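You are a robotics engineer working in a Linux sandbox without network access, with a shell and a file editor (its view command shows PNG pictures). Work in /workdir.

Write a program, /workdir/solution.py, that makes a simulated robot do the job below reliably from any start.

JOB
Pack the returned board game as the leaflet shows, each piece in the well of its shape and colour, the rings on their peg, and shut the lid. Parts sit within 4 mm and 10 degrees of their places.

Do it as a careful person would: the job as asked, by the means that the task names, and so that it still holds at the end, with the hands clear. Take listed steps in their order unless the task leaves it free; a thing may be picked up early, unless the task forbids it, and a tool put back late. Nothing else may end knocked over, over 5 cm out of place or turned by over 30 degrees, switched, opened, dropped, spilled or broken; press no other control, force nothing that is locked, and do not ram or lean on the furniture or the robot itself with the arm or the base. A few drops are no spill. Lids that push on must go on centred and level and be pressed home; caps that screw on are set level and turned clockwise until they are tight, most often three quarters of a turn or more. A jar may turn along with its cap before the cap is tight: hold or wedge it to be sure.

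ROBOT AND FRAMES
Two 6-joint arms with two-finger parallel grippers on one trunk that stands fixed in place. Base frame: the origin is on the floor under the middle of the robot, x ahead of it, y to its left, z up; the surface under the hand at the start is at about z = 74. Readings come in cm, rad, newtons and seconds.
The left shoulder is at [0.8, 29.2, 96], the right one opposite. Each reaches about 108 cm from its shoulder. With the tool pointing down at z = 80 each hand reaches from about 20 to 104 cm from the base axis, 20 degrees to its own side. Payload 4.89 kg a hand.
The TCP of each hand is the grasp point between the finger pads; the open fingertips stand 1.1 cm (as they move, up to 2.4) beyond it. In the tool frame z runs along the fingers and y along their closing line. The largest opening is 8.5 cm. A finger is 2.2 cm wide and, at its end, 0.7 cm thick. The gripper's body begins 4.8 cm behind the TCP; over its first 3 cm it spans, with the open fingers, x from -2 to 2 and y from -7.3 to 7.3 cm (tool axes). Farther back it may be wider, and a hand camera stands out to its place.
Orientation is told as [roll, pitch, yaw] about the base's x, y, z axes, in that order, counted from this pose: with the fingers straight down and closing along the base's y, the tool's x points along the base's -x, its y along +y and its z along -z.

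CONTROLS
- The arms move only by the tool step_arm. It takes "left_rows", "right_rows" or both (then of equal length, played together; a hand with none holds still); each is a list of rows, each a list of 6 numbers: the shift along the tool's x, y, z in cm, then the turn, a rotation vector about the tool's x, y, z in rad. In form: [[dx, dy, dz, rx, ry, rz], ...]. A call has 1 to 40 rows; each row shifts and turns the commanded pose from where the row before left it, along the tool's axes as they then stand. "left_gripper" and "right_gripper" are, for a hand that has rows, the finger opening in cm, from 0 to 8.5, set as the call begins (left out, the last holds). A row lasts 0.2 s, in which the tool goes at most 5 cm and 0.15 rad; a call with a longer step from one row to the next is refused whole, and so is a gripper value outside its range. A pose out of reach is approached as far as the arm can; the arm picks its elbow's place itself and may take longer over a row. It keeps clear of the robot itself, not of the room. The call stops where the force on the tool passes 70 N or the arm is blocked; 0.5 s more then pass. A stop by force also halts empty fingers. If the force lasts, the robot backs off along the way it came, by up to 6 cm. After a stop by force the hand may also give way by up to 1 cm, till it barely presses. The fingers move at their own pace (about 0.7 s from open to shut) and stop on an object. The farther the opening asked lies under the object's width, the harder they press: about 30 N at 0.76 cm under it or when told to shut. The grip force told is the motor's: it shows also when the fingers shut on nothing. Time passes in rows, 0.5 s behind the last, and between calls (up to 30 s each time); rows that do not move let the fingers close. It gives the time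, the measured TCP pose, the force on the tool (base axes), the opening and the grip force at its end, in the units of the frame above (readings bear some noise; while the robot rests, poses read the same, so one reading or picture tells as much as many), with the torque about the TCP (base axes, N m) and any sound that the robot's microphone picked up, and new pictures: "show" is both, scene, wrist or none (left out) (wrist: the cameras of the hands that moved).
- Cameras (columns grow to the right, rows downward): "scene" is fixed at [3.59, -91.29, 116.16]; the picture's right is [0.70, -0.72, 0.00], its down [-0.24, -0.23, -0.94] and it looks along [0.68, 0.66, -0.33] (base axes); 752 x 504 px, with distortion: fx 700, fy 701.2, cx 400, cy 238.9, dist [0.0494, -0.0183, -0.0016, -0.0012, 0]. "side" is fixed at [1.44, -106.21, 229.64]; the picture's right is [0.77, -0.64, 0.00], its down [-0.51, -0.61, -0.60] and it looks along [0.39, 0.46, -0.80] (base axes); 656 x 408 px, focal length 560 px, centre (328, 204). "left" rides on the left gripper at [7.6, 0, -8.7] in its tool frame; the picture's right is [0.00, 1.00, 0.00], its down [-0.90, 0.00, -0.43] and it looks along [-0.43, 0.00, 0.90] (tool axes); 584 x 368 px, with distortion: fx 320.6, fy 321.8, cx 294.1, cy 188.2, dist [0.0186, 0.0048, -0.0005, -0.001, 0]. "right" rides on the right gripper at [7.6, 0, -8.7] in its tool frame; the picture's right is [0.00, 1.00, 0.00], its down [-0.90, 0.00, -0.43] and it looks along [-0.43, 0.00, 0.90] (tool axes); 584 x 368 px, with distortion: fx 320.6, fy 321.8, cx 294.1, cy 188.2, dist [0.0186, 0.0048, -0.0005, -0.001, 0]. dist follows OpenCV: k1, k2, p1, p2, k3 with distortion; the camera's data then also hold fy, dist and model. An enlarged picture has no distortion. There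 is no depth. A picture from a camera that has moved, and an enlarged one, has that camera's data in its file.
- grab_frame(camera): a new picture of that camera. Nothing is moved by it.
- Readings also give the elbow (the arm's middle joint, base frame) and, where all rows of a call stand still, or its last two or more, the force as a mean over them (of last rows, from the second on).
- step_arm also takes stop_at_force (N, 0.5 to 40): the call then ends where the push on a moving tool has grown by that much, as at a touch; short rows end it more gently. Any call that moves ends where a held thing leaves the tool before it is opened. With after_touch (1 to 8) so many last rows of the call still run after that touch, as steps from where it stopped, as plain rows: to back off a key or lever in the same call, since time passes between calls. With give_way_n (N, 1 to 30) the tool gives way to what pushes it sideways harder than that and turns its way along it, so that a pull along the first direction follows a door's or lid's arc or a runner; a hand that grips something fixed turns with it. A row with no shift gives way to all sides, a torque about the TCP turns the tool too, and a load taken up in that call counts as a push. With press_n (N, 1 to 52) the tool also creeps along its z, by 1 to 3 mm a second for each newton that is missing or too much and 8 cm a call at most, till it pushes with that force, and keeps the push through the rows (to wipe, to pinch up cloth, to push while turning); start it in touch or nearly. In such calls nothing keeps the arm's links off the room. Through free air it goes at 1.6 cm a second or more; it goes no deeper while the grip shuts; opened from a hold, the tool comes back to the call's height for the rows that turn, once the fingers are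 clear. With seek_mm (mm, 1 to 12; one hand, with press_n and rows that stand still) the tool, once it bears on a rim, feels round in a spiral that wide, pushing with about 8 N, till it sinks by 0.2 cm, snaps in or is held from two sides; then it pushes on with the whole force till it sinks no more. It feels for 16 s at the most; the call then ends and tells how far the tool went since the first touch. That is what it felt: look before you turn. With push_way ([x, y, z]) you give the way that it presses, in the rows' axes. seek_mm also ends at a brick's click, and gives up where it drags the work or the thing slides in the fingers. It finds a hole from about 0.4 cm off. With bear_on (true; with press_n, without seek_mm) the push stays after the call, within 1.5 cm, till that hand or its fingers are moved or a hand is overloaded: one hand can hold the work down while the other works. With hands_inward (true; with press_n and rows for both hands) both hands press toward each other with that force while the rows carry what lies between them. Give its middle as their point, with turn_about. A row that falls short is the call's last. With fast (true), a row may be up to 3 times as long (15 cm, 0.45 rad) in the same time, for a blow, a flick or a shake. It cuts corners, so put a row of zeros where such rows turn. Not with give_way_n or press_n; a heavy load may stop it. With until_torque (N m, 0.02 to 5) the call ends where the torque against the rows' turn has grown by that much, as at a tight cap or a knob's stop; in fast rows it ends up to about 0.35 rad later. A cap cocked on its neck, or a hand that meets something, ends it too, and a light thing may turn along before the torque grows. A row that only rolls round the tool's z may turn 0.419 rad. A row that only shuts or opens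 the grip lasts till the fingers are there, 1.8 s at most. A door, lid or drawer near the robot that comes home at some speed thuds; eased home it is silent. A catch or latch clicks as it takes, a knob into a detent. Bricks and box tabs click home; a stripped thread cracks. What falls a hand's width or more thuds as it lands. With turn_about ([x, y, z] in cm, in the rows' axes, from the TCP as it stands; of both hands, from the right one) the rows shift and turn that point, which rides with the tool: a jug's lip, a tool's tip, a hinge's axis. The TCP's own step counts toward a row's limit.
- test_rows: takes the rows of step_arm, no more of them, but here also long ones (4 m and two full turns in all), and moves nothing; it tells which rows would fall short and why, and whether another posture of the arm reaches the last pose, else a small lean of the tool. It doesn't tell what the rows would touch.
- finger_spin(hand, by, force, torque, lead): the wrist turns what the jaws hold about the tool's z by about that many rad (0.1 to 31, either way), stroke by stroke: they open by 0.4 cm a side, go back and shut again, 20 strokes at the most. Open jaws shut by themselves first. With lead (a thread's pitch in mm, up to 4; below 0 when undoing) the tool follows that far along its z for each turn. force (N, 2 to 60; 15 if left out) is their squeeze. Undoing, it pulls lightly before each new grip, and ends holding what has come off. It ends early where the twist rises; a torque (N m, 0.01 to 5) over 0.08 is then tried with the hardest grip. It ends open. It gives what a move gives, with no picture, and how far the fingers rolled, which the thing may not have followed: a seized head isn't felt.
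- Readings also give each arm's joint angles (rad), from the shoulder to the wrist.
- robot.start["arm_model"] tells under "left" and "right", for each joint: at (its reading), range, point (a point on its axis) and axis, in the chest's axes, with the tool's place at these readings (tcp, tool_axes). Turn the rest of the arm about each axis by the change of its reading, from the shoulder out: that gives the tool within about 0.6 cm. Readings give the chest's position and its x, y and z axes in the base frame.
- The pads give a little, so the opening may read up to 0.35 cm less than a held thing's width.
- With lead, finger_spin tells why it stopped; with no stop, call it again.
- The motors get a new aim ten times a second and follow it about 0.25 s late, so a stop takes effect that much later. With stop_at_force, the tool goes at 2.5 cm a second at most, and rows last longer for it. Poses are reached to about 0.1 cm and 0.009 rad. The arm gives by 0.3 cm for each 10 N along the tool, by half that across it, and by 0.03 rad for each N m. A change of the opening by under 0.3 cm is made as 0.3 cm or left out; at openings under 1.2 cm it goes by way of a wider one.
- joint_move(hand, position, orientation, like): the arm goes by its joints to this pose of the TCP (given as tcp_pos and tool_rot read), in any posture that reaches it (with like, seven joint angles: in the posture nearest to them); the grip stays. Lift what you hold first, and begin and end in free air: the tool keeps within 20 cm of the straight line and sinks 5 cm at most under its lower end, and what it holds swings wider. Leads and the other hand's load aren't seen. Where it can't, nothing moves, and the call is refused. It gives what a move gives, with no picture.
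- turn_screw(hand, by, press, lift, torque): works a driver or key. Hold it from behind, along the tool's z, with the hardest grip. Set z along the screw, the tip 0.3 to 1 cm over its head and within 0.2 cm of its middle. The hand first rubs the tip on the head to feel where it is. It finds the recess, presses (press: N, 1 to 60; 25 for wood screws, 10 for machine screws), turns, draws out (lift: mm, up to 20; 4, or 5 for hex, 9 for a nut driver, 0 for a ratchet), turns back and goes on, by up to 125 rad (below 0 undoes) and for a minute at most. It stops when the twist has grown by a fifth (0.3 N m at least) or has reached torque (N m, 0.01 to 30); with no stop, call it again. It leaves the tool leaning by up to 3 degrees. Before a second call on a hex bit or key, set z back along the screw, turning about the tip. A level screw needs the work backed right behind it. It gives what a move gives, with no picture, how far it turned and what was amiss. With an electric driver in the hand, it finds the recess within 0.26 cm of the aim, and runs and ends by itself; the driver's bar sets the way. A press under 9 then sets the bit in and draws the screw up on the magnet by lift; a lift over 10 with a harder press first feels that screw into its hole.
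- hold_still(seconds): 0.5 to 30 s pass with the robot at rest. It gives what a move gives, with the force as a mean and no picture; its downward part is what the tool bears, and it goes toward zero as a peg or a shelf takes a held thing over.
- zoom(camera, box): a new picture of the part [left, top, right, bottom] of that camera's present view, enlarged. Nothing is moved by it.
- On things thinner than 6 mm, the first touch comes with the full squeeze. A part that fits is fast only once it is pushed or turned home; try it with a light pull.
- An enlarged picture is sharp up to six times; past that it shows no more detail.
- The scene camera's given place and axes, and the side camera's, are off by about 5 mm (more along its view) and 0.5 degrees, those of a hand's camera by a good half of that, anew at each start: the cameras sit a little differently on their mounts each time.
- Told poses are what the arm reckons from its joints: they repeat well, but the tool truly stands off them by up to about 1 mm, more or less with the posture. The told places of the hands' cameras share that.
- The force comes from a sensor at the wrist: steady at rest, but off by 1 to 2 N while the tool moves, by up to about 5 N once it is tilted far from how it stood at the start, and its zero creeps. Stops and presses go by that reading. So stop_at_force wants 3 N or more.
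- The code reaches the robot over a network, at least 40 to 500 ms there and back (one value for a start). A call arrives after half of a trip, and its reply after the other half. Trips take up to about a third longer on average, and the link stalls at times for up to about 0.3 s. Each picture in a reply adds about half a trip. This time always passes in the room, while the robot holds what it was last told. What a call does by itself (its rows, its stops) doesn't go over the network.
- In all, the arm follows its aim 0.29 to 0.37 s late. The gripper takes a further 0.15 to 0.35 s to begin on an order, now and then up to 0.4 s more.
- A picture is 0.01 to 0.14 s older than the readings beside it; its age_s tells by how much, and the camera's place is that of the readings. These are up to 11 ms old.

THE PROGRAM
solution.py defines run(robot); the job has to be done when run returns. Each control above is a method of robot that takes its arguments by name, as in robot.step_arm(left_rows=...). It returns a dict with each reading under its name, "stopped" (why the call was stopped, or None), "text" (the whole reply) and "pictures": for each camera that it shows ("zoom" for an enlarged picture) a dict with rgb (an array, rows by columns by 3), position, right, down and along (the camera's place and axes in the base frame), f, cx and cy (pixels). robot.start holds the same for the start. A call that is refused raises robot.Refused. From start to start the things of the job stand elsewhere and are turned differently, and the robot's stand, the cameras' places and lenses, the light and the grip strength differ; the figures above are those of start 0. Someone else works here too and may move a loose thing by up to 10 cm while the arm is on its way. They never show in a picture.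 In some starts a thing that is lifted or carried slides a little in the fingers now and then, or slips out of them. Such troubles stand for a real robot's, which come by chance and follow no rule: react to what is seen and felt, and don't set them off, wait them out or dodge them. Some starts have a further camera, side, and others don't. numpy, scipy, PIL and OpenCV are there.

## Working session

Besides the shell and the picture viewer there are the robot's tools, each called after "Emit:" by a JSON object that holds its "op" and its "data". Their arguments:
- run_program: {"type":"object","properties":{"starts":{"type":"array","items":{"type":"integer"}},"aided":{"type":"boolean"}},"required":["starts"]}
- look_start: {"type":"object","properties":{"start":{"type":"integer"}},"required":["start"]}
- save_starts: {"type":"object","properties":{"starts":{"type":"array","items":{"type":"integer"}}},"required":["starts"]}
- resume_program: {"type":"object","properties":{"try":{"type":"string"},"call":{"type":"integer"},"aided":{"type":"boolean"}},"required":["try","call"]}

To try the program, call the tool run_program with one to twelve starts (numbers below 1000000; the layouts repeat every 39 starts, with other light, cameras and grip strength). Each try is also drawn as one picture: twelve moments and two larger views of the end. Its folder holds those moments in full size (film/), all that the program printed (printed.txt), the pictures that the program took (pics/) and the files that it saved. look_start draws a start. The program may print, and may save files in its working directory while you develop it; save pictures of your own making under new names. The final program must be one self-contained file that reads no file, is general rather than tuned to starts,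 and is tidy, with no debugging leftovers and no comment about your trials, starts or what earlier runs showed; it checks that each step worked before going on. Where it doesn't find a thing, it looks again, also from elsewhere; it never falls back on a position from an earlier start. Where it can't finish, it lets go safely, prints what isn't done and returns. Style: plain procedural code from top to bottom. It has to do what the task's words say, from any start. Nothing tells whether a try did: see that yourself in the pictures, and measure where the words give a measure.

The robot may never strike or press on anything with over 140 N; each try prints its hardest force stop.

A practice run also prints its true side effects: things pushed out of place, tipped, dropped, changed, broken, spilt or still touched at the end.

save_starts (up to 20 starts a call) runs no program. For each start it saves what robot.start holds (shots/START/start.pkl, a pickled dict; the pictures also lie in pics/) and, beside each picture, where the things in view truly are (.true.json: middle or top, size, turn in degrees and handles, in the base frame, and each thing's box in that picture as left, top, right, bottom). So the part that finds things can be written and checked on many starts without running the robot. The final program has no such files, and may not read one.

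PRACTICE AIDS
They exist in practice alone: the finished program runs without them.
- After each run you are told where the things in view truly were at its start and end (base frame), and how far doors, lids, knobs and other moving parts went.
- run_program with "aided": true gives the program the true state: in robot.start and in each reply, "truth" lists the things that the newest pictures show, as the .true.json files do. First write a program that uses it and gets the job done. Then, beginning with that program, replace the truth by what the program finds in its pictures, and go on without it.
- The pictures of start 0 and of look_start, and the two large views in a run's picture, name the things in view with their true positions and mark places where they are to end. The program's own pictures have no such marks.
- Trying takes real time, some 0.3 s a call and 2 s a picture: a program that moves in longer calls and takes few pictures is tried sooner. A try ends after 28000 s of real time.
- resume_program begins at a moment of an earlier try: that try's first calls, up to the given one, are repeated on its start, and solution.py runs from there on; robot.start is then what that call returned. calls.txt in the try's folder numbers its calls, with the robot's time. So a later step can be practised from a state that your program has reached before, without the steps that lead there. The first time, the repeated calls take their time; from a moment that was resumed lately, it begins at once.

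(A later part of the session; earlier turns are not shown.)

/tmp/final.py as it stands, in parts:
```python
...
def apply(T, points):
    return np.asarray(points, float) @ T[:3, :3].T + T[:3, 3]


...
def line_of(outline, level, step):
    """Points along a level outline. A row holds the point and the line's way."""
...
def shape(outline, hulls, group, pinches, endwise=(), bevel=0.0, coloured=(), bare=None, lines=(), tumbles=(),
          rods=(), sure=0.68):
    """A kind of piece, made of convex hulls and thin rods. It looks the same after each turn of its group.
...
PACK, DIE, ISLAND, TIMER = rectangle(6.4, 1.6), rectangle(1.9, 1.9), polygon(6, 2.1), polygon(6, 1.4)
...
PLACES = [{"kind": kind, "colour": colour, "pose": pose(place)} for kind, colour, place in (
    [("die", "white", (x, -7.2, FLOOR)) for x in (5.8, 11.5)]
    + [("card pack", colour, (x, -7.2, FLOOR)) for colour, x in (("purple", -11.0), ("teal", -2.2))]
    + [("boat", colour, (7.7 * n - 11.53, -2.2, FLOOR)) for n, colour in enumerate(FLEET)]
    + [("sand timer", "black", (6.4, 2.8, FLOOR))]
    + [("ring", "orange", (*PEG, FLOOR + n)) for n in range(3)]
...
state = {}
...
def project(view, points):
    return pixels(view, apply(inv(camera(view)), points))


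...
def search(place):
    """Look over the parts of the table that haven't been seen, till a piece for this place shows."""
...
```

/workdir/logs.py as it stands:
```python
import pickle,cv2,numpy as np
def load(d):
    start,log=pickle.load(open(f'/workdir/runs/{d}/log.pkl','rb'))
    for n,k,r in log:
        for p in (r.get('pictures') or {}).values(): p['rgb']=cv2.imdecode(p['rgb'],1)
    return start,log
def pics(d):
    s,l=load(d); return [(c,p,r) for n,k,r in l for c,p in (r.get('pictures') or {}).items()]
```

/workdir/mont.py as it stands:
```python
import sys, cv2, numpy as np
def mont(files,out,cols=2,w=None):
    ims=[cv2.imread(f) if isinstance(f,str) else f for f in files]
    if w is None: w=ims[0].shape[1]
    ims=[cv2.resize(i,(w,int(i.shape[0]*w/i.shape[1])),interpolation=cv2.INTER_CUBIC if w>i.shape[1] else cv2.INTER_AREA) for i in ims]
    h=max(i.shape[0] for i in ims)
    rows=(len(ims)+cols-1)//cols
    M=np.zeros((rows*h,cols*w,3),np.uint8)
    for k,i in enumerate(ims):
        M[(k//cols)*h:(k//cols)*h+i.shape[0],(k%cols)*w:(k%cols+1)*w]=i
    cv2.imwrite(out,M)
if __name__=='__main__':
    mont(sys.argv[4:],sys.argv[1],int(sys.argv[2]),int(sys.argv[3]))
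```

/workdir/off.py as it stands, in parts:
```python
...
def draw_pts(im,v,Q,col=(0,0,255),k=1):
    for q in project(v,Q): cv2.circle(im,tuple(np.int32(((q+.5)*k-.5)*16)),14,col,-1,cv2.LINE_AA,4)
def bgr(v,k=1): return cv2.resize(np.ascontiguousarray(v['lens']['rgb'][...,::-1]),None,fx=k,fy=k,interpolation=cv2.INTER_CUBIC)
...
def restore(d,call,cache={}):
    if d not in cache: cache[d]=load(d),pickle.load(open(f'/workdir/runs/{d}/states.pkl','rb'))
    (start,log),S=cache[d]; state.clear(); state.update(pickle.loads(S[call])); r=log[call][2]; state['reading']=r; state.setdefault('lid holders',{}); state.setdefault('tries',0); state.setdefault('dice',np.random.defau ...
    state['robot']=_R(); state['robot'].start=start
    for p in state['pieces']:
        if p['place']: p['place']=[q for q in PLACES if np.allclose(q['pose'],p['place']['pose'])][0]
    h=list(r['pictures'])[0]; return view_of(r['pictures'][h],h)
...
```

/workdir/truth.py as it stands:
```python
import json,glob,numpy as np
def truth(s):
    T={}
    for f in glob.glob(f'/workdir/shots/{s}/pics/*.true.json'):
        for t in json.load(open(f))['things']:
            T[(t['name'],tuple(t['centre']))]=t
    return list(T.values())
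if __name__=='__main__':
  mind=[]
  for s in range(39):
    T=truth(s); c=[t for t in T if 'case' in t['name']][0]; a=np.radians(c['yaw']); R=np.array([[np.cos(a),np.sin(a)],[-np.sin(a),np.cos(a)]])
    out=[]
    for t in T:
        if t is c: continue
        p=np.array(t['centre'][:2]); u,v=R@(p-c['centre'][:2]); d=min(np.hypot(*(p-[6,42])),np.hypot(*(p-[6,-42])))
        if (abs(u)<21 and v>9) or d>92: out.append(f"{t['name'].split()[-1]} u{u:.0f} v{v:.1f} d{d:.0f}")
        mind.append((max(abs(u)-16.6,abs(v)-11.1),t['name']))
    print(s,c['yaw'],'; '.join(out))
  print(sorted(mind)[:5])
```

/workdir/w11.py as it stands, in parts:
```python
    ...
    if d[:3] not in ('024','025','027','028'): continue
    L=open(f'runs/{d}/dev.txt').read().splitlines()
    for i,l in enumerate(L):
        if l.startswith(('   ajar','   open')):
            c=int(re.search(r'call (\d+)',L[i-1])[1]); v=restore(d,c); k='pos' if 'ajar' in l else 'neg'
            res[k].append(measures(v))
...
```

Emit:
{"op": "run_program", "data": {"starts": [72,73,74,75,76,77,78,79,80,81,82,83]}}

```text
start 72: the program ran to its end; ended at 1210 s after 457 calls; force stops 0; side effects: none; picture: runs/033_start72/film.png
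truly, at the start (base frame, cm): wooden game case middle [81.5, 5.0, 76.2], turned -90.0 degrees; purple card pack middle [92.0, 39.3, 76.1], turned -124.0 degrees; teal card pack middle [82.2, -36.9, 76.1], turned 171.0 degrees; white die middle [67.5, 24.1, 74.9], turned -156.0 degrees; white die middle [77.3, 34.6, 74.9], turned -71.0 degrees; red boat middle [78.3, 26.7, 75.3], turned -68.0 degrees; blue boat middle [65.5, -4.8, 75.3], turned 29.0 degrees; green boat middle [71.4, 29.6, 75.3], turned -102.0 degrees; yellow boat middle [75.6, -44.4, 75.3], turned -158.0 degrees; island tile middle [69.5, 37.3, 74.9], turned 150.0 degrees; island tile middle [101.3, -7.5, 74.9], turned -24.0 degrees; island tile middle [82.8, 59.6, 74.9], turned 85.0 degrees; life ring middle [74.9, 47.3, 74.5], turned 101.0 degrees; life ring middle [81.0, 42.6, 74.5], turned 62.0 degrees; life ring middle [94.4, -43.4, 74.5], turned 104.0 degrees; sand timer middle [86.6, -31.7, 76.2], turned -162.0 degrees
truly, at the end (base frame, cm): wooden game case middle [81.5, 5.0, 76.2], turned -90.0 degrees; purple card pack middle [74.3, 16.0, 76.7], turned -90.0 degrees; teal card pack middle [74.3, 7.2, 76.7], turned 90.0 degrees; white die middle [74.3, -0.8, 75.5], turned 180.0 degrees; white die middle [74.2, -6.6, 75.5], turned -90.0 degrees; red boat middle [79.3, 16.6, 75.9], turned -90.0 degrees; blue boat middle [79.3, 8.8, 75.9], turned -90.0 degrees; green boat middle [79.3, 1.2, 75.9], turned -90.0 degrees; yellow boat middle [79.3, -6.5, 75.9], turned -90.0 degrees; island tile middle [84.4, 16.8, 75.5], turned 149.0 degrees; island tile middle [84.3, 3.6, 75.5], turned -30.0 degrees; island tile middle [84.3, 10.1, 75.5], turned 90.0 degrees; life ring middle [85.5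, -6.6, 77.1], turned 101.0 degrees; life ring middle [85.5, -6.7, 76.1], turned 31.0 degrees; life ring middle [85.5, -6.7, 75.1], turned 105.0 degrees; sand timer middle [84.3, -1.4, 76.8], turned -150.0 degrees
Took 1326 s real, 457 calls

start 73: the program ran to its end; ended at 1312 s after 508 calls; force stops 0; side effects: none; picture: runs/033_start73/film.png
truly, at the start (base frame, cm): wooden game case middle [82.6, -17.6, 76.2], turned 91.0 degrees; purple card pack middle [74.5, 5.4, 76.1], turned -88.0 degrees; teal card pack middle [66.9, -39.9, 76.1], turned 79.0 degrees; white die middle [80.0, 7.4, 74.9], turned 113.0 degrees; white die middle [76.5, 19.2, 74.9], turned 168.0 degrees; red boat middle [83.4, 16.0, 75.3], turned -171.0 degrees; blue boat middle [58.3, -44.6, 75.3], turned -84.0 degrees; green boat middle [81.3, 28.4, 75.3], turned 157.0 degrees; yellow boat middle [92.7, -48.7, 75.3], turned -33.0 degrees; island tile middle [60.4, 6.1, 74.9], turned -134.0 degrees; island tile middle [80.4, -51.7, 74.9], turned -32.0 degrees; island tile middle [68.6, 29.3, 74.9], turned 100.0 degrees; life ring middle [67.8, 39.0, 74.5], turned 49.0 degrees; life ring middle [63.4, 16.3, 74.5], turned -66.0 degrees; life ring middle [70.5, -63.3, 74.5], turned 154.0 degrees; sand timer middle [77.8, -39.5, 76.2], turned -7.0 degrees
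truly, at the end (base frame, cm): wooden game case middle [82.6, -17.6, 76.2], turned 91.0 degrees; purple card pack middle [90.0, -28.4, 76.7], turned -88.0 degrees; teal card pack middle [89.9, -19.6, 76.7], turned 92.0 degrees; white die middle [89.7, -11.6, 75.9], turned 91.0 degrees; white die middle [89.7, -6.0, 75.5], turned -179.0 degrees; red boat middle [85.1, -29.1, 75.9], turned 91.0 degrees; blue boat middle [84.9, -21.4, 75.9], turned 91.0 degrees; green boat middle [84.8, -13.7, 75.9], turned 91.0 degrees; yellow boat middle [84.6, -6.0, 75.9], turned 91.0 degrees; island tile middle [80.0, -22.7, 75.5], turned -149.0 degrees; island tile middle [80.1, -29.5, 75.5], turned -29.0 degrees; island tile middle [79.7, -16.2, 75.5], turned 151.0 degrees; life ring middle [78.5, -6.0, 76.1], turned 61.0 degrees; life ring middle [78.5, -6.0, 75.1], turned -65.0 degrees; life ring middle [78.4, -6.0, 77.1], turned 155.0 degrees; sand timer middle [79.7, -11.2, 76.8], turned -29.0 degrees
The orange ring slipped out of the fingers.
Took 1269 s real, 508 calls

start 74: the program ran to its end; ended at 1227 s after 451 calls; force stops 0; side effects: none; picture: runs/033_start74/film.png
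truly, at the start (base frame, cm): wooden game case middle [73.7, 4.7, 76.2], turned -95.0 degrees; purple card pack middle [64.8, 28.1, 76.1], turned -37.0 degrees; teal card pack middle [81.4, -20.5, 76.1], turned 76.0 degrees; white die middle [63.7, 34.3, 74.9], turned -86.0 degrees; white die middle [76.0, 47.5, 74.9], turned -6.0 degrees; red boat middle [71.6, 39.4, 75.3], turned -61.0 degrees; blue boat middle [56.0, -5.1, 75.3], turned -102.0 degrees; green boat middle [93.1, 16.7, 75.3], turned -108.0 degrees; yellow boat middle [63.2, -31.6, 75.3], turned 93.0 degrees; island tile middle [81.1, 43.6, 74.9], turned 9.0 degrees; island tile middle [70.3, -24.9, 74.9], turned 117.0 degrees; island tile middle [81.0, 36.1, 74.9], turned -76.0 degrees; life ring middle [76.2, 27.6, 74.5], turned -2.0 degrees; life ring middle [65.1, 51.4, 74.5], turned 144.0 degrees; life ring middle [56.9, -20.9, 74.5], turned 100.0 degrees; sand timer middle [87.8, -30.7, 76.2], turned 76.0 degrees
truly, at the end (base frame, cm): wooden game case middle [73.7, 4.8, 76.2], turned -95.0 degrees; purple card pack middle [67.6, 16.4, 76.7], turned -95.0 degrees; teal card pack middle [66.7, 7.6, 76.7], turned 85.0 degrees; white die middle [66.0, -0.6, 75.9], turned -95.0 degrees; white die middle [65.6, -6.0, 75.5], turned -6.0 degrees; red boat middle [72.7, 16.4, 75.9], turned -95.0 degrees; blue boat middle [71.9, 8.7, 75.9], turned -95.0 degrees; green boat middle [71.2, 1.1, 75.9], turned -95.0 degrees; yellow boat middle [70.5, -6.5, 75.9], turned -96.0 degrees; island tile middle [77.0, 9.7, 75.5], turned 24.0 degrees; island tile middle [76.4, 3.1, 75.5], turned 85.0 degrees; island tile middle [77.6, 16.2, 75.5], turned -95.0 degrees; life ring middle [76.7, -7.2, 76.1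], turned 6.0 degrees; life ring middle [76.7, -7.2, 77.1], turned 155.0 degrees; life ring middle [76.7, -7.2, 75.1], turned 97.0 degrees; sand timer middle [75.9, -1.8, 76.8], turned 85.0 degrees
Took 1262 s real, 451 calls

start 75: the program ran to its end; ended at 1539 s after 523 calls; force stops 0; side effects: none; picture: runs/033_start75/film.png
truly, at the start (base frame, cm): wooden game case middle [79.1, -2.8, 76.2], turned -90.0 degrees; purple card pack middle [60.9, 13.9, 76.1], turned -150.0 degrees; teal card pack middle [86.2, -48.2, 76.1], turned -5.0 degrees; white die middle [71.9, 33.9, 74.9], turned -1.0 degrees; white die middle [68.2, 27.1, 74.9], turned 29.0 degrees; red boat middle [95.3, 44.0, 75.3], turned 54.0 degrees; blue boat middle [81.2, -33.1, 75.3], turned 89.0 degrees; green boat middle [83.8, 23.3, 75.3], turned 98.0 degrees; yellow boat middle [62.5, -35.6, 75.3], turned 179.0 degrees; island tile middle [62.7, 28.3, 74.9], turned -73.0 degrees; island tile middle [73.1, -48.0, 74.9], turned -174.0 degrees; island tile middle [76.9, 27.4, 74.9], turned -107.0 degrees; life ring middle [72.3, 19.2, 74.5], turned -21.0 degrees; life ring middle [85.5, 41.0, 74.5], turned -127.0 degrees; life ring middle [71.9, -36.6, 74.5], turned 155.0 degrees; sand timer middle [66.8, -27.2, 76.2], turned 158.0 degrees
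truly, at the end (base frame, cm): wooden game case middle [79.1, -2.8, 76.2], turned -90.0 degrees; purple card pack middle [71.9, 8.1, 76.7], turned 89.0 degrees; teal card pack middle [71.9, -0.7, 76.7], turned -90.0 degrees; white die middle [71.9, -14.4, 75.5], turned 0.0 degrees; white die middle [71.9, -8.7, 75.5], turned 0.0 degrees; red boat middle [76.9, 8.6, 75.9], turned -90.0 degrees; blue boat middle [77.0, 1.1, 75.9], turned -90.0 degrees; green boat middle [76.9, -6.7, 75.9], turned -90.0 degrees; yellow boat middle [76.9, -14.4, 75.9], turned -90.0 degrees; island tile middle [81.9, 2.3, 75.5], turned -90.0 degrees; island tile middle [81.9, -4.3, 75.5], turned 150.0 degrees; island tile middle [82.0, 8.9, 75.5], turned -90.0 degrees; life ring middle [83.1, -14.5, 76.1], turned -21.0 degrees; life ring middle [83.1, -14.5, 77.1], turned -112.0 degrees; life ring middle [83.2, -14.5, 75.1], turned 155.0 degrees; sand timer middle [82.0, -9.3, 76.8], turned 150.0 degrees
The purple card pack slipped out of the fingers.
The yellow boat slipped out of the fingers.
The yellow beacon slipped out of the fingers.
Took 1409 s real, 523 calls

start 76: the program ran to its end; ended at 1223 s after 453 calls; force stops 0; side effects: none; picture: runs/033_start76/film.png
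truly, at the start (base frame, cm): wooden game case middle [68.2, -6.7, 76.2], turned -90.0 degrees; purple card pack middle [64.7, 30.0, 76.1], turned -104.0 degrees; teal card pack middle [77.6, -39.5, 76.1], turned -126.0 degrees; white die middle [68.7, 16.4, 74.9], turned -29.0 degrees; white die middle [88.1, 20.0, 74.9], turned 35.0 degrees; red boat middle [70.7, 33.5, 75.3], turned 124.0 degrees; blue boat middle [70.3, -38.5, 75.3], turned -40.0 degrees; green boat middle [61.2, 36.5, 75.3], turned 174.0 degrees; yellow boat middle [62.3, -34.3, 75.3], turned -112.0 degrees; island tile middle [80.5, 25.1, 74.9], turned -47.0 degrees; island tile middle [79.3, -29.4, 74.9], turned -62.0 degrees; island tile middle [60.6, 17.0, 74.9], turned 45.0 degrees; life ring middle [65.0, 43.8, 74.5], turned 6.0 degrees; life ring middle [76.8, 47.2, 74.5], turned -71.0 degrees; life ring middle [80.5, -58.8, 74.5], turned 17.0 degrees; sand timer middle [94.5, -28.2, 76.2], turned 5.0 degrees
truly, at the end (base frame, cm): wooden game case middle [68.2, -6.7, 76.2], turned -90.0 degrees; purple card pack middle [61.1, 4.4, 76.7], turned -91.0 degrees; teal card pack middle [61.1, -4.3, 76.7], turned -90.0 degrees; white die middle [60.9, -12.5, 75.5], turned 0.0 degrees; white die middle [60.9, -18.1, 75.5], turned -1.0 degrees; red boat middle [66.2, 4.8, 75.9], turned -90.0 degrees; blue boat middle [66.1, -2.9, 75.9], turned -90.0 degrees; green boat middle [66.0, -10.5, 75.9], turned -90.0 degrees; yellow boat middle [66.0, -18.2, 75.9], turned -91.0 degrees; island tile middle [71.1, -1.5, 75.5], turned -30.0 degrees; island tile middle [71.1, -8.1, 75.5], turned -91.0 degrees; island tile middle [71.1, 5.1, 75.5], turned 29.0 degrees; life ring middle [72.2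, -18.3, 76.1], turned -25.0 degrees; life ring middle [72.1, -18.3, 77.1], turned -75.0 degrees; life ring middle [72.2, -18.3, 75.1], turned 0.0 degrees; sand timer middle [71.0, -13.2, 76.8], turned 29.0 degrees
Took 1216 s real, 453 calls

start 77: the program ran to its end; ended at 1536 s after 545 calls; force stops 0; side effects: none; picture: runs/033_start77/film.png
truly, at the start (base frame, cm): wooden game case middle [82.7, -6.7, 76.2], turned 88.0 degrees; purple card pack middle [74.7, 36.3, 76.1], turned -135.0 degrees; teal card pack middle [77.0, -46.9, 76.1], turned 126.0 degrees; white die middle [83.3, 20.7, 74.9], turned -176.0 degrees; white die middle [61.6, 8.6, 74.9], turned 72.0 degrees; red boat middle [59.1, 22.3, 75.3], turned 88.0 degrees; blue boat middle [72.4, -32.6, 75.3], turned -42.0 degrees; green boat middle [73.8, 22.6, 75.3], turned -70.0 degrees; yellow boat middle [85.0, -36.5, 75.3], turned 9.0 degrees; island tile middle [64.7, -1.3, 74.9], turned -52.0 degrees; island tile middle [61.0, -36.2, 74.9], turned 61.0 degrees; island tile middle [81.2, 30.8, 74.9], turned 1.0 degrees; life ring middle [94.3, 18.1, 74.5], turned -6.0 degrees; life ring middle [89.8, 33.8, 74.5], turned 29.0 degrees; life ring middle [61.6, -29.6, 74.5], turned -103.0 degrees; sand timer middle [82.4, -28.7, 76.2], turned -143.0 degrees
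truly, at the end (base frame, cm): wooden game case middle [82.7, -6.7, 76.2], turned 88.0 degrees; purple card pack middle [89.5, -18.0, 76.7], turned -92.0 degrees; teal card pack middle [89.8, -9.2, 76.7], turned 88.0 degrees; white die middle [90.0, -1.2, 75.5], turned 177.0 degrees; red boat middle [84.4, -18.3, 75.9], turned 87.0 degrees; blue boat middle [84.8, -10.6, 75.9], turned 87.0 degrees; green boat middle [85.0, -3.0, 75.9], turned 88.0 degrees; yellow boat middle [85.4, 4.8, 75.9], turned 87.0 degrees; island tile middle [79.9, -5.2, 75.5], turned -92.0 degrees; island tile middle [79.4, -18.4, 75.5], turned 87.0 degrees; island tile middle [79.7, -11.8, 75.5], turned -32.0 degrees; life ring middle [79.2, 5.0, 75.1], turned -34.0 degrees; life ring middle [79.1, 4.9, 76.1], turned 28.0 degrees; life ring middle [79.1, 5.1, 77.1], turned -91.0 degrees; sand timer middle [80.1, -0.2, 76.8], turned -152.0 degrees; red beacon middle [74.6, -18.2, 76.7], turned -19.0 degrees
The white die slipped out of the fingers.
The green island slipped out of the fingers.
Took 1462 s real, 545 calls

start 78: the program ran to its end; ended at 1161 s after 446 calls; force stops 0; side effects: none; picture: runs/033_start78/film.png
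truly, at the start (base frame, cm): wooden game case middle [71.5, -15.0, 76.2], turned -90.0 degrees; purple card pack middle [61.4, 21.5, 76.1], turned 69.0 degrees; teal card pack middle [78.1, -55.4, 76.1], turned 179.0 degrees; white die middle [84.0, 6.4, 74.9], turned -100.0 degrees; white die middle [70.0, 6.5, 74.9], turned -115.0 degrees; red boat middle [55.5, 4.1, 75.3], turned -101.0 degrees; blue boat middle [103.5, -30.5, 75.3], turned 103.0 degrees; green boat middle [80.3, 16.1, 75.3], turned 93.0 degrees; yellow boat middle [60.6, -61.8, 75.3], turned 124.0 degrees; island tile middle [54.5, -10.8, 74.9], turned -28.0 degrees; island tile middle [64.7, -38.4, 74.9], turned -59.0 degrees; island tile middle [73.3, 16.1, 74.9], turned 96.0 degrees; life ring middle [87.8, 16.2, 74.5], turned -134.0 degrees; life ring middle [71.7, 24.6, 74.5], turned 10.0 degrees; life ring middle [58.3, -45.3, 74.5], turned 139.0 degrees; sand timer middle [74.0, -50.0, 76.2], turned -94.0 degrees
truly, at the end (base frame, cm): wooden game case middle [71.5, -15.0, 76.2], turned -90.0 degrees; purple card pack middle [64.3, -4.1, 76.7], turned 90.0 degrees; teal card pack middle [64.3, -12.8, 76.7], turned 90.0 degrees; white die middle [64.3, -26.6, 75.5], turned -90.0 degrees; white die middle [64.3, -20.9, 75.5], turned -90.0 degrees; red boat middle [69.2, -3.5, 75.9], turned -90.0 degrees; blue boat middle [69.2, -11.2, 75.9], turned -89.0 degrees; green boat middle [69.2, -18.9, 75.9], turned -90.0 degrees; yellow boat middle [69.3, -26.6, 75.9], turned -90.0 degrees; island tile middle [74.3, -16.3, 75.5], turned -29.0 degrees; island tile middle [74.3, -9.9, 75.5], turned -90.0 degrees; island tile middle [74.3, -3.2, 75.5], turned 90.0 degrees; life ring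 middle [75.5, -26.7, 77.1], turned -119.0 degrees; life ring middle [75.6, -26.6, 76.1], turned 10.0 degrees; life ring middle [75.6, -26.6, 75.1], turned 138.0 degrees; sand timer middle [74.3, -21.4, 76.8], turned -90.0 degrees
Took 1164 s real, 446 calls

start 79: the program ran to its end; ended at 1654 s after 689 calls; force stops 0; side effects: none; picture: runs/033_start79/film.png
truly, at the start (base frame, cm): wooden game case middle [70.2, -11.0, 76.2], turned -6.0 degrees; purple card pack middle [65.3, 49.3, 76.1], turned -95.0 degrees; teal card pack middle [92.1, -51.5, 76.1], turned -72.0 degrees; white die middle [72.7, 22.6, 74.9], turned -146.0 degrees; white die middle [78.9, 9.2, 74.9], turned 120.0 degrees; red boat middle [84.6, 32.4, 75.3], turned 85.0 degrees; blue boat middle [75.8, -40.4, 75.3], turned -147.0 degrees; green boat middle [66.3, 22.0, 75.3], turned -132.0 degrees; yellow boat middle [94.5, -11.6, 75.3], turned -39.0 degrees; island tile middle [55.8, 26.3, 74.9], turned 62.0 degrees; island tile middle [89.3, -30.8, 74.9], turned -90.0 degrees; island tile middle [82.8, 41.7, 74.9], turned 14.0 degrees; life ring middle [56.7, 40.8, 74.5], turned 98.0 degrees; life ring middle [62.0, 34.4, 74.5], turned 93.0 degrees; life ring middle [88.5, -42.2, 74.5], turned -175.0 degrees; sand timer middle [60.4, -36.2, 76.2], turned -130.0 degrees
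truly, at the end (base frame, cm): wooden game case middle [70.1, -11.0, 76.2], turned -6.0 degrees; purple card pack middle [58.5, -17.0, 76.7], turned -5.0 degrees; teal card pack middle [67.2, -17.9, 76.7], turned 174.0 degrees; white die middle [75.2, -18.8, 75.5], turned 175.0 degrees; white die middle [80.7, -19.4, 75.5], turned 174.0 degrees; red boat middle [58.4, -11.9, 75.9], turned -6.0 degrees; blue boat middle [66.0, -12.8, 75.9], turned -6.0 degrees; green boat middle [73.7, -13.6, 75.9], turned -6.0 degrees; yellow boat middle [81.4, -14.4, 75.9], turned -5.0 degrees; island tile middle [58.7, -6.9, 75.5], turned 114.0 degrees; island tile middle [65.2, -7.7, 75.5], turned -66.0 degrees; island tile middle [71.7, -8.3, 75.5], turned -6.0 degrees; life ring middle [82.2, -8.2, 76.1], turned 180.0 degrees; life ring middle [82.1, -8.3, 77.1], turned 76.0 degrees; life ring middle [82.1, -8.2, 75.1], turned -166.0 degrees; sand timer middle [76.8, -8.9, 76.8], turned -127.0 degrees
Took 1656 s real, 689 calls

start 80: the program ran to its end; ended at 1221 s after 466 calls; force stops 0; side effects: none; picture: runs/033_start80/film.png
truly, at the start (base frame, cm): wooden game case middle [72.3, -0.2, 76.2], turned 180.0 degrees; purple card pack middle [60.6, 19.2, 76.1], turned 80.0 degrees; teal card pack middle [75.6, -30.8, 76.1], turned 11.0 degrees; white die middle [77.6, 33.9, 74.9], turned 79.0 degrees; white die middle [80.6, 17.5, 74.9], turned -104.0 degrees; red boat middle [62.9, 42.8, 75.3], turned 162.0 degrees; blue boat middle [97.4, -3.8, 75.3], turned 141.0 degrees; green boat middle [88.9, 18.2, 75.3], turned 98.0 degrees; yellow boat middle [73.3, -41.9, 75.3], turned 172.0 degrees; island tile middle [74.3, 19.2,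 74.9], turned 72.0 degrees; island tile middle [78.7, -51.1, 74.9], turned 144.0 degrees; island tile middle [71.9, 37.5, 74.9], turned 166.0 degrees; life ring middle [88.5, 37.2, 74.5], turned -26.0 degrees; life ring middle [60.1, 32.1, 74.5], turned -56.0 degrees; life ring middle [56.3, -37.6, 74.5], turned 62.0 degrees; sand timer middle [71.5, -17.5, 76.2], turned 67.0 degrees
truly, at the end (base frame, cm): wooden game case middle [72.3, -0.2, 76.2], turned 180.0 degrees; purple card pack middle [83.3, 7.1, 76.7], turned 0.0 degrees; teal card pack middle [74.5, 7.0, 76.7], turned 0.0 degrees; white die middle [60.8, 7.2, 75.5], turned 90.0 degrees; white die middle [66.5, 7.1, 75.5], turned -90.0 degrees; red boat middle [83.9, 2.0, 75.9], turned 179.0 degrees; blue boat middle [76.1, 2.0, 75.9], turned 180.0 degrees; green boat middle [68.4, 2.0, 75.9], turned -180.0 degrees; yellow boat middle [60.7, 2.1, 75.9], turned -179.0 degrees; island tile middle [84.1, -3.0, 75.5], turned 60.0 degrees; island tile middle [70.9, -2.9, 75.5], turned 120.0 degrees; island tile middle [77.5, -3.0, 75.5], turned 180.0 degrees; life ring middle [60.8, -4.1, 77.1], turned -28.0 degrees; life ring middle [60.7, -4.1, 75.1], turned -42.0 degrees; life ring middle [60.7, -4.1, 76.1], turned 75.0 degrees; sand timer middle [65.9, -2.9, 76.8], turned 61.0 degrees
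Took 1258 s real, 466 calls

start 81: the program ran to its end; ended at 1230 s after 439 calls; force stops 0; side effects: none; picture: runs/033_start81/film.png
truly, at the start (base frame, cm): wooden game case middle [77.7, -13.3, 76.2], turned -94.0 degrees; purple card pack middle [76.5, 10.2, 76.1], turned -23.0 degrees; teal card pack middle [59.0, -24.0, 76.1], turned 104.0 degrees; white die middle [79.5, 14.8, 74.9], turned -88.0 degrees; white die middle [59.0, 22.5, 74.9], turned -171.0 degrees; red boat middle [85.9, 17.6, 75.3], turned 9.0 degrees; blue boat middle [92.0, -57.5, 75.3], turned -36.0 degrees; green boat middle [61.3, 9.2, 75.3], turned -29.0 degrees; yellow boat middle [104.0, -27.6, 75.3], turned 143.0 degrees; island tile middle [64.8, 16.7, 74.9], turned -36.0 degrees; island tile middle [88.3, -40.5, 74.9], turned -117.0 degrees; island tile middle [90.0, 26.4, 74.9], turned -85.0 degrees; life ring middle [72.8, 18.5, 74.5], turned -10.0 degrees; life ring middle [76.4, 26.1, 74.5], turned -123.0 degrees; life ring middle [81.2, -41.1, 74.5], turned -26.0 degrees; sand timer middle [60.9, -5.0, 76.2], turned 135.0 degrees
truly, at the end (base frame, cm): wooden game case middle [77.7, -13.3, 76.2], turned -94.0 degrees; purple card pack middle [71.1, -2.0, 76.7], turned -94.0 degrees; teal card pack middle [70.6, -10.7, 76.7], turned 87.0 degrees; white die middle [69.8, -24.3, 75.5], turned -94.0 degrees; white die middle [70.1, -18.7, 75.5], turned 176.0 degrees; red boat middle [76.2, -1.7, 75.9], turned -94.0 degrees; blue boat middle [75.7, -9.4, 75.9], turned -94.0 degrees; green boat middle [75.2, -17.1, 75.9], turned -94.0 degrees; yellow boat middle [74.8, -24.8, 75.9], turned -93.0 degrees; island tile middle [81.2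, -1.8, 75.5], turned -34.0 degrees; island tile middle [80.7, -8.3, 75.5], turned -93.0 degrees; island tile middle [80.4, -14.9, 75.5], turned -93.0 degrees; life ring middle [81.0, -25.1, 76.1], turned -13.0 degrees; life ring middle [81.0, -25.2, 77.1], turned -126.0 degrees; life ring middle [80.9, -25.1, 75.1], turned -30.0 degrees; sand timer middle [80.1, -19.9, 76.8], turned 147.0 degrees
Took 1223 s real, 439 calls

start 82: the program ran to its end; ended at 1244 s after 462 calls; force stops 0; side effects: none; picture: runs/033_start82/film.png
truly, at the start (base frame, cm): wooden game case middle [73.5, -5.7, 76.2], turned -91.0 degrees; purple card pack middle [55.4, 39.2, 76.1], turned -128.0 degrees; teal card pack middle [74.7, -29.8, 76.1], turned 0.0 degrees; white die middle [64.3, 33.1, 74.9], turned -120.0 degrees; white die middle [63.2, 40.8, 74.9], turned 53.0 degrees; red boat middle [62.7, 22.2, 75.3], turned -110.0 degrees; blue boat middle [62.9, -45.4, 75.3], turned -110.0 degrees; green boat middle [55.7, -10.1, 75.3], turned -165.0 degrees; yellow boat middle [88.9, -36.8, 75.3], turned 62.0 degrees; island tile middle [74.3, 22.2, 74.9], turned -29.0 degrees; island tile middle [73.1, -36.4, 74.9], turned -103.0 degrees; island tile middle [70.1, 15.8, 74.9], turned -92.0 degrees; life ring middle [85.3, 25.8, 74.5], turned -145.0 degrees; life ring middle [55.7, 12.0, 74.5], turned 117.0 degrees; life ring middle [59.5, -35.9, 74.5], turned -132.0 degrees; sand timer middle [94.0, -22.5, 76.2], turned 62.0 degrees
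truly, at the end (base frame, cm): wooden game case middle [73.5, -5.7, 76.2], turned -91.0 degrees; purple card pack middle [66.6, 5.5, 76.7], turned -91.0 degrees; teal card pack middle [66.4, -3.3, 76.7], turned 89.0 degrees; white die middle [66.1, -11.5, 75.5], turned -91.0 degrees; white die middle [65.9, -17.0, 75.5], turned 89.0 degrees; red boat middle [71.6, 5.8, 75.9], turned -91.0 degrees; blue boat middle [71.4, -1.8, 75.9], turned -92.0 degrees; green boat middle [71.2, -9.5, 75.9], turned -92.0 degrees; yellow boat middle [71.1, -17.2, 75.9], turned -91.0 degrees; island tile middle [76.5, -0.7, 75.5], turned -32.0 degrees; island tile middle [76.3, -7.2, 75.5], turned -92.0 degrees; island tile middle [76.6, 6.0, 75.5], turned -91.0 degrees; life ring middle [77.2, -17.5, 77.1], turned -162.0 degrees; life ring middle [77.3, -17.4, 76.1], turned 104.0 degrees; life ring middle [77.3, -17.4, 75.1], turned -148.0 degrees; sand timer middle [76.2, -12.3, 76.8], turned 89.0 degrees
The blue boat slipped out of the fingers.
Took 1233 s real, 462 calls

start 83: the program ran to its end; ended at 1112 s after 436 calls; force stops 0; side effects: none; picture: runs/033_start83/film.png
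truly, at the start (base frame, cm): wooden game case middle [73.9, -5.7, 76.2], turned -84.0 degrees; purple card pack middle [66.2, 45.0, 76.1], turned 155.0 degrees; teal card pack middle [58.3, -37.3, 76.1], turned 123.0 degrees; white die middle [73.8, 26.4, 74.9], turned 62.0 degrees; white die middle [87.9, 39.2, 74.9], turned -145.0 degrees; red boat middle [66.2, 15.6, 75.3], turned -24.0 degrees; blue boat middle [66.6, -35.8, 75.3], turned -162.0 degrees; green boat middle [59.0, 22.8, 75.3], turned 153.0 degrees; yellow boat middle [90.4, -32.1, 75.3], turned -130.0 degrees; island tile middle [79.9, 33.7, 74.9], turned -64.0 degrees; island tile middle [56.1, -4.4, 74.9], turned 80.0 degrees; island tile middle [63.2, 31.4, 74.9], turned 114.0 degrees; life ring middle [57.0, 9.0, 74.5], turned 152.0 degrees; life ring middle [83.0, 16.8, 74.5], turned 157.0 degrees; life ring middle [71.8, -41.3, 74.5], turned 16.0 degrees; sand timer middle [81.5, -35.0, 76.2], turned -18.0 degrees
truly, at the end (base frame, cm): wooden game case middle [73.9, -5.7, 76.2], turned -84.0 degrees; purple card pack middle [65.5, 4.5, 76.7], turned 97.0 degrees; teal card pack middle [66.5, -4.3, 76.7], turned 96.0 degrees; white die middle [67.3, -12.3, 75.5], turned 96.0 degrees; white die middle [68.0, -17.8, 75.5], turned -174.0 degrees; red boat middle [70.4, 5.5, 75.9], turned -84.0 degrees; blue boat middle [71.2, -2.1, 75.9], turned -84.0 degrees; green boat middle [72.1, -9.8, 75.9], turned -83.0 degrees; yellow boat middle [73.0, -17.4, 75.9], turned -83.0 degrees; island tile middle [76.1, -0.3, 75.5], turned -84.0 degrees; island tile middle [75.4, 6.3, 75.5], turned 96.0 degrees; island tile middle [76.8, -6.7, 75.5], turned 96.0 degrees; life ring middle [79.2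, -16.7, 76.1], turned 158.0 degrees; life ring middle [79.1, -16.7, 77.1], turned 148.0 degrees; life ring middle [79.2, -16.7, 75.1], turned 23.0 degrees; sand timer middle [77.4, -11.8, 76.8], turned -23.0 degrees
Took 1078 s real, 436 calls
```

```bash
cd /workdir; for s in 73 74; do echo "== $s"; awk '/^white die/{n++} n>=1 && n<=2 && !/^purple/{print} /^purple/{exit}' runs/033_start$s/dev.txt | head -30; grep "seated.*die" runs/033_start$s/dev.txt | tail -4; done; for s in 72 73 74 75 76 77 78 79 80 81 82 83; do echo $s $(grep -c thud runs/033_start$s/dev.txt) $(awk '/^   lid /{f=1} f&&!/picture/' runs/033_start$s/dev.txt | cut -c1-40); done
```

```text
== 73
white die 114.2
  [picture at call 37, t 121.7]
   fit 0.87 True 0.0
   take right [79.8  7.4] 0.8 0.05 0.08 8 0.6
  [picture at call 44, t 136.9]
   load 0.76 0.84 [-0.01  0.05  0.35] [ 0.   -0.04  0.  ]
   case 240 0.9 [ 0.02 -0.04] 0.9
  [picture at call 47, t 141.8]
   load 0.94 0.94 [-0.03  0.04 -0.  ] [-0. -0.  0.]
   case 187 0.75 [-0.02 -0.02] 0.75
   entry [ 0.05 -0.02  1.2 ]
   down stopped in row 9  [ 0.03 -0.01  0.46]
  [picture at call 53, t 151.5]
   load 0.84 0.84 [0.02 0.03 0.  ] [-0. -0.  0.]
   case 240 0.87 [0.01 0.02] 0.87
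  [picture at call 56, t 156.3]
   load 0.93 0.93 [-0.06  0.03 -0.  ] [-0. -0.  0.]
   case 191 0.77 [-0. -0.] 0.77
   entry [-0.01 -0.01  1.14]
   down stopped in row 8  [-0.01 -0.01  0.44]
  [picture at call 62, t 166.8]
   case 248 0.84 [ 0.01 -0.  ] 0.84
   seated 0.97 [-0.07  0.24  0.01] die
white die 166.8
  [picture at call 64, t 172.4]
   fit 0.86 True 0.0
   take right [76.4 19.1] 0.8 0.05 0.01 16 0.9
  [picture at call 71, t 188.5]
   load 0.72 1.04 [-0.14  0.08  0.15] [-0.    0.02  0.  ]
   case 161 0.85 [-0.02 -0.02] 0.85
   seated 0.97 [-0.07  0.24  0.01] die
   seated 1.05 [-0.12 -0.02 -0.  ] die
   seated 0.95 [0.05 0.11 0.14] die
   seated 1.06 [-0.06 -0.12 -0.09] die
== 74
white die 127.9
  [picture at call 38, t 143.0]
   fit 0.9 True 0.0
   take left [63.6 34.3] 0.82 0.27 0.08 0 0.9
  [picture at call 45, t 159.9]
   load 0.87 0.87 [-0.03  0.   -0.  ] [-0. -0.  0.]
   case 249 0.84 [ 0.11 -0.33] 0.84
  [picture at call 48, t 164.9]
   load 0.68 0.83 [-0.37  0.01  0.95] [ 0.   -0.18  0.  ]
   case 196 0.8 [0.   0.03] 0.8
  [picture at call 51, t 170.1]
   load 0.87 0.87 [ 0.03  0.02 -0.  ] [ 0.  0. -0.]
   case 211 0.92 [-0.01 -0.02] 0.92
  [picture at call 54, t 175.1]
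   load 1.05 1.05 [-0.    0.03 -0.  ] [-0.  0. -0.]
   case 173 0.88 [-0.01 -0.02] 0.88
   entry [-0.02 -0.01  1.17]
   down stopped in row 12 [-0.   -0.06 -0.31]
  [picture at call 60, t 186.6]
   case 207 0.88 [0.01 0.01] 0.88
   seated 0.94 [ 0.03 -0.01  0.  ] die
white die 186.6
  [picture at call 62, t 193.8]
   fit 0.91 True 0.0
   take left [76.1 47.3] 0.82 0.05 0.08 0 1.2
  [picture at call 69, t 213.3]
   load 0.87 0.87 [0. 0. 0.] [ 0. -0. -0.]
   case 157 0.86 [0.02 0.03] 0.86
  [picture at call 72, t 218.3]
   load 0.68 0.94 [ 0.14 -0.    0.02] [ 0.   -0.04  0.  ]
   seated 0.94 [ 0.03 -0.01  0.  ] die
   seated 1.05 [0.06 0.   0.  ] die
   seated 0.85 [ 0.02 -0.    0.05] die
   seated 1.1 [ 0.04  0.02 -0.05] die
72 1 lid left [-1. 19.5 0.96 0.35 -1. ajar 91 1.0 <call 449: ['heard: thud']> gap 0.1573693986069742 Took 1326 s real, 457 calls
73 1 lid left [ 1. 19.5 0.96 0.35 -1. ajar 36 0.9722222 <call 498: ['heard: thud']> gap 0.0873693986069668 Took 1269 s real, 508 calls
74 1 lid right [ 1. 19.5 0.96 -0.35 -1 ajar 33 1.0 <call 442: ['heard: thud']> gap 0.14736939860696907 Took 1262 s real, 451 calls
75 0 lid left [-1. 19.5 0.96 0.35 -1. ajar 94 0.98009473 gap 0.1573693986069742 Took 1409 s real, 523 calls
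76 1 lid right [ 1. 19.5 0.96 0. 1 ajar 119 0.99763656 <call 444: ['heard: thud']> gap 0.14736939860696907 Took 1216 s real, 453 calls
77 1 lid right [-1. 19.5 0.96 0. -1 ajar 116 1.0 <call 536: ['heard: thud']> gap 0.14736939860696907 Took 1462 s real, 545 calls
78 0 lid left [-1. 19.5 0.96 0.35 1. ajar 33 1.0 gap 0.10736939860697703 Took 1164 s real, 446 calls
79 0 lid left [-1. 19.5 0.96 0. 1. ajar 33 1.0 gap 0.12736939860695884 Took 1656 s real, 689 calls
80 0 lid left [ 1. 19.5 0.96 0. -1. ajar 33 1.0 gap 0.14736939860696907 Took 1258 s real, 466 calls
81 0 lid right [ 1. 19.5 0.96 -0.35 1 ajar 89 1.0 gap 0.14736939860696907 Took 1223 s real, 439 calls
82 0 lid right [ 1. 19.5 0.96 0. 1 ajar 118 1.0 gap 0.1673693986069793 Took 1233 s real, 462 calls
83 0 lid left [-1. 19.5 0.96 0.35 -1. ajar 92 1.0 gap 0.1673693986069793 Took 1078 s real, 436 calls
```

```bash
cd /workdir && cat src/p7.py
```

```text
# ---------------------------------------------------------------- handling the pieces

def holding(hand):
    return state["reading"][hand + "_gripper_force"] > 6 and opening_of(hand) > 0.6


def feel(hand, goal, step, force=5):
    """Go straight to the goal in short rows, till the tool touches something. Tells whether the way was free."""
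    a, b = stances_of(hand, np.array([tool(hand), goal]))
    return play_rows(hand, tools_at(np.linspace(a, b, int(span(a, b) / step) + 2)[1:]), stop_at_force=force)


def release(hand, opening):
    """Open the fingers, and rise to the height for carrying."""
    piece, state["load"][hand] = state["load"][hand], None
    del piece["grasp"]
    set_fingers(hand, opening)
    glide(hand, shifted(tool(hand), UP * max(0, CARRY - foot(piece, piece["pose"]))), 2)


def lose(hand):
    """The load has left the fingers: let it come to rest, and look where it went."""
    piece = state["load"][hand]
    print(f"The {piece['colour']} {piece['kind']} slipped out of the fingers.")
    print("   at", piece["pose"][:3, 3].round(1), apply(inv(state["case"]), piece["pose"][:3, 3]).round(1), state["reading"]["time_s"])  # DEV
    release(hand, opening_of(hand) + SNUG)
    state["reading"] = state["robot"].hold_still(seconds=4)
    examine_again(piece, [picture(hand)])


def take(piece, plan):
    """Have a close look at the piece, and take it up if the plan still suits. Tells whether it was gripped."""
    hand, grasp, width, opening = plan["hand"], plan["grasp"], plan["width"], plan["opening"]
    kind, planned = piece["kind"], piece["pose"]
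    if not upright(planned) and piece["scale"] < EXAMINED:
        examine_again(piece)
        return False
    if not go(hand, shifted(planned, plan["lift"]) @ grasp, opening):
        print("   no way", state["reading"]["stopped"])  # DEV
        return False
    view = picture(hand)
    seen = any(piece is fresh for fresh in notice(view)) and standing(piece)
    if piece["score"]:
        T, support = fit_piece([view], piece, STANDING if standing(piece) else (0.2, 0.2, 0.02, 0.02, 0.02, 0.05))
        print("   fit", round(support, 2), seen, round(apart(T, piece["pose"])[0], 2))  # DEV
        if support > (0.35 if apart(T, piece["pose"])[0] < 0.1 else 0.5):
            piece["pose"] = T
        elif not seen and (standing(piece) or state["tries"] % 2):
            examine_again(piece, [view])
    shift, turn = apart(planned, piece["pose"])
    print("   take", hand, planned[:2, 3].round(1), round(piece["score"], 2), round(shift, 2), round(turn, 2), round(np.degrees(np.arccos(min(1, -tool(hand)[2, 2])))), round(plan["cost"], 1))  # DEV
    goal, above = piece["pose"] @ grasp, shifted(piece["pose"], plan["lift"]) @ grasp
    if (not piece["score"] or piece["kind"] != kind or shift > 1 or turn > 0.25
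            or clearance(hand, goal[None], opening, obstacles(hand, None, plan["short"]))[0] < -0.1):
        return False
    glide(hand, above)
    free = feel(hand, shifted(goal, 1.8 * unit(plan["lift"])), 0.5) and feel(hand, goal, 0.3)
    if free and apart(tool(hand), goal)[0] > 0.15:
        print("   off", (tool(hand) - goal)[:3, 3].round(2), links(hand, goal[None])[1].round(1))  # DEV
        feel(hand, goal, 0.1)
    if free or apart(tool(hand), goal)[0] < 1.5 * plan["short"]:
        print("   short", free, (tool(hand) - goal)[:3, 3].round(2), plan["short"]) if plan["short"] else 0  # DEV
        set_fingers(hand, width - 0.6)
    grasp, gripped = inv(piece["pose"]) @ tool(hand), holding(hand) and abs(opening_of(hand) - width) < 0.35
    if gripped and over_case(middle_of(piece)):
        gripped = feel(hand, shifted(tool(hand), 0.3 * plan["lift"]), 0.3, 4)
    if not gripped:
        print("   bad grip", str(state["reading"]["stopped"])[:30], state["reading"][hand + "_opening"], state["reading"][hand + "_gripper_force"], (tool(hand) - goal)[:3, 3].round(2))  # DEV
        set_fingers(hand, opening)
        glide(hand, above)
        if not standing(piece) or state["tries"] > 1:
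            examine_again(piece)
        return False
    piece["grasp"], piece["place"], state["load"][hand] = grasp, None, piece
    glide(hand, above, 2)
    return True


def inspect_load(hand):
    """See how the load sits in the fingers, and where the case is."""
    piece, view = state["load"][hand], picture(hand)
    marks, centred = piece_marks(piece["kind"], lid_bodies()), inv(piece["grasp"])
    centred[1, 3] = 0
    best, _, support = refine([view], tool(hand) @ centred, marks, (0.2, 0.06, 0.02, 0, 0.005, 0.01),
                              (0.25, 0.15, 0.1), tool(hand))
    unmoved, ways = support, (0, -1, 1) if support < 0.7 else (0,)
    for sag, x, pitch in grid((0.3, 0.7, 0, 1.1, -0.4), ways, ways) * [1, 0.4, 0.2]:
        start = shifted(tool(hand), -sag * UP) @ pose((x, 0, 0), (0, pitch, 0)) @ centred
        T, _, share = refine([view], start, marks, (0.2, 0.06, 0.15, 0, 0.06, 0.01), (0.25, 0.15, 0.1), tool(hand))
        shift, turn = apart(inv(T) @ tool(hand), inv(centred))
        if share - 0.8 * turn > max(support, 0.55, unmoved + (0.08 if shift > 0.33 else 0.25)):
            best, support = T, share - 0.8 * turn
    d = inv(tool(hand)) @ best @ inv(centred)  # DEV
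    print("   load", round(unmoved, 2), round(support, 2), d[:3, 3].round(2), turn_of(d).round(2))  # DEV
    if support > 0.4:
        piece["pose"], piece["grasp"] = best, inv(best) @ tool(hand)
    follow_case(view)


def insert(hand, seat, attempt):
    """Lower the load into its well or onto the peg. Tells whether it is felt to be home; else it is raised again."""
    piece = state["load"][hand]
    grasp, ring = piece["grasp"], piece["kind"] == "ring"
    entry = (PEG_TOP if ring else RIM) - seat[2, 3]
    aside = 0.12 * polygon(3, 1)[attempt % 3] * (attempt > 1)
    deep_enough = entry - 0.8 if ring else 0.58 if attempt else 0.4

    def lower(height, step):
        goal = shifted(state["case"] @ seat, (*aside, height)) @ piece["grasp"]
        return feel(hand, goal, step, 4) and holding(hand)

    def error():
        return (inv(state["case"] @ seat) @ piece["pose"])[:3, 3]

    if lower(entry + 1.1, 0.5):
        inspect_load(hand)
        shift, turn = apart(grasp, piece["grasp"])
        if (shift < 0.6 and turn < 0.12 and not state["case lost"]
                and lower(entry + 0.6, 0.15) and lower(entry + 0.3, 0.15)):
            print("   entry", error().round(2))  # DEV
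            lower(-0.5, 0.15)
            for _ in range(3):
                if ring and holding(hand) and 0.45 < error()[2] < deep_enough:
                    lower(-0.5, 0.15)
            print("   down", str(state["reading"]["stopped"])[:17], error().round(2))  # DEV
            if holding(hand) and error()[2] < deep_enough and norm(error()[:2]) < 0.7:
                return True
    if holding(hand):
        glide(hand, raised(piece, piece["pose"]) @ piece["grasp"], 2)
    return False


def check_seat(piece, views):
    """Make sure that the piece is in its place; if the views don't show it clearly, have a closer look."""
    T, support = fit_piece(views, piece, IN_WELL * ([1, 1, 0.2, 0.3, 0.3, 1] if len(views) == 1 else 1))
    print("   seated", round(support, 2), (inv(piece["pose"]) @ T)[:3, 3].round(2), piece["kind"])  # DEV
    support *= sits_in(piece["place"], T)
    if support < SHAPES[piece["kind"]]["sure"] and not examine_again(piece, views) and support > 0.4:
        print("   kept")  # DEV
        state["pieces"].append({**piece, "pose": state["case"] @ piece["place"]["pose"]})


def deliver(plan, place):
    """Carry the load to the plan's goal, which is its place or a spot on the table, and set it down there."""
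    hand = plan["hand"]
    piece = state["load"][hand]
    homeward = sits_in(place, plan["goal"])
    for attempt in range(9):
        if holding(hand):
            go(hand, raised(piece, plan["goal"]) @ piece["grasp"])
        if not holding(hand):
            return lose(hand)
        inspect_load(hand)
        held = [{**plan, "grasp": grasp, "lift": 0 * UP, "cost": cost}
                for grasp, cost in ((piece["grasp"], 0), (plan["grasp"], 9)) if apart(grasp, piece["grasp"])[0] < 0.4]
        again = transfer(piece, held, seats(place) if homeward else [plan["goal"]])
        homeward = homeward and again is not None and attempt < 5 and not state["case lost"]
        if not (again and (homeward or not over_case(again["goal"][:3, 3]))):
            again = relay(piece, held, place) or relay(piece, held, None)
            if not again:
                break
        plan = again
        above = raised(piece, plan["goal"]) @ piece["grasp"]
        if apart(above, tool(hand))[0] > 4 or apart(above, tool(hand))[1] > 0.4 or not glide(hand, above):
            continue
        if not homeward:
            feel(hand, shifted(plan["goal"], UP) @ piece["grasp"], 0.5)
            feel(hand, shifted(plan["goal"], -1.5 * UP) @ piece["grasp"], 0.15, 4)
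            if not holding(hand):
                return lose(hand)
            print("   relayed", piece["pose"][:3, 3].round(1), round(plan["goal"][2, 2], 1))  # DEV
            piece["pose"], piece["scale"] = plan["goal"], 1
            release(hand, plan["width"] + SNUG)
            return standing(piece) or examine_again(piece)
        seat = inv(state["case"]) @ plan["goal"]
        if insert(hand, seat, attempt):
            piece["place"], piece["pose"] = place, state["case"] @ seat
            release(hand, plan["width"] + SNUG)
            view = picture(hand)
            follow_case(view)
            return check_seat(piece, [view])
    print("STUCK")  # DEV
    feel(hand, shifted(tool(hand), (TABLE - foot(piece, piece["pose"])) * UP), 0.3, 4)
    release(hand, plan["width"] + SNUG)
    return examine_again(piece)


def best_plan(place):
    """A piece for this place, and the plan to put it there or else on a handier spot."""
    options = [(piece, picks(piece)) for piece in loose(place)]
    plans = [(piece, transfer(piece, ways, seats(place))) for piece, ways in options]
    if not any(plan for _, plan in plans):
        plans = [(piece, relay(piece, ways, place)) for piece, ways in options]
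    return min((pair for pair in plans if pair[1]), default=(None, None),
               key=lambda pair: pair[1]["cost"] - 10 * min(pair[0]["score"], 0.6))
```

```bash
cd /workdir && export OMP_NUM_THREADS=1; ls runs/033_start73 | head -20; head -c 600 runs/033_start73/printed.txt; cat > w13.py <<'EOF'
exec(open('off.py').read())
import re
ims=[]
for d,first in (('033_start73',[47,62]),('033_start74',[54,60])):
    L=open(f'runs/{d}/dev.txt').read().splitlines()
    k=[i for i,l in enumerate(L) if l.startswith('   lid ')][0]
    cs=[int(re.search(r'call (\d+)',l)[1]) for l in L[:k] if 'picture at' in l][-3:]
    for c in first+cs:
        v=restore(d,c); im=bgr(v,4); T=state['case']@PLACES[0]['pose']
        draw_pts(im,v,apply(T,line_of(DIE,1.9,0.3)[:,:3]),(255,0,255),4)
        x,y=np.int32(project(v,apply(T,[0,0,1]))*4); x=np.clip(x,150,im.shape[1]-150); y=np.clip(y,150,im.shape[0]-150)
        im=im[y-150:y+150,x-150:x+150].copy(); cv2.putText(im,f'{d[-2:]} {c}',(5,25),0,0.8,(0,0,255),2); ims.append(im)
mont(ims,'v/a.png',5,300)
EOF
python3 w13.py
```

```text
calls.txt
dev.txt
film
film.png
log.pkl
pics
printed.txt
solution.py
states.pkl
The orange ring slipped out of the fingers.
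Took 1269 s real, 508 calls
```

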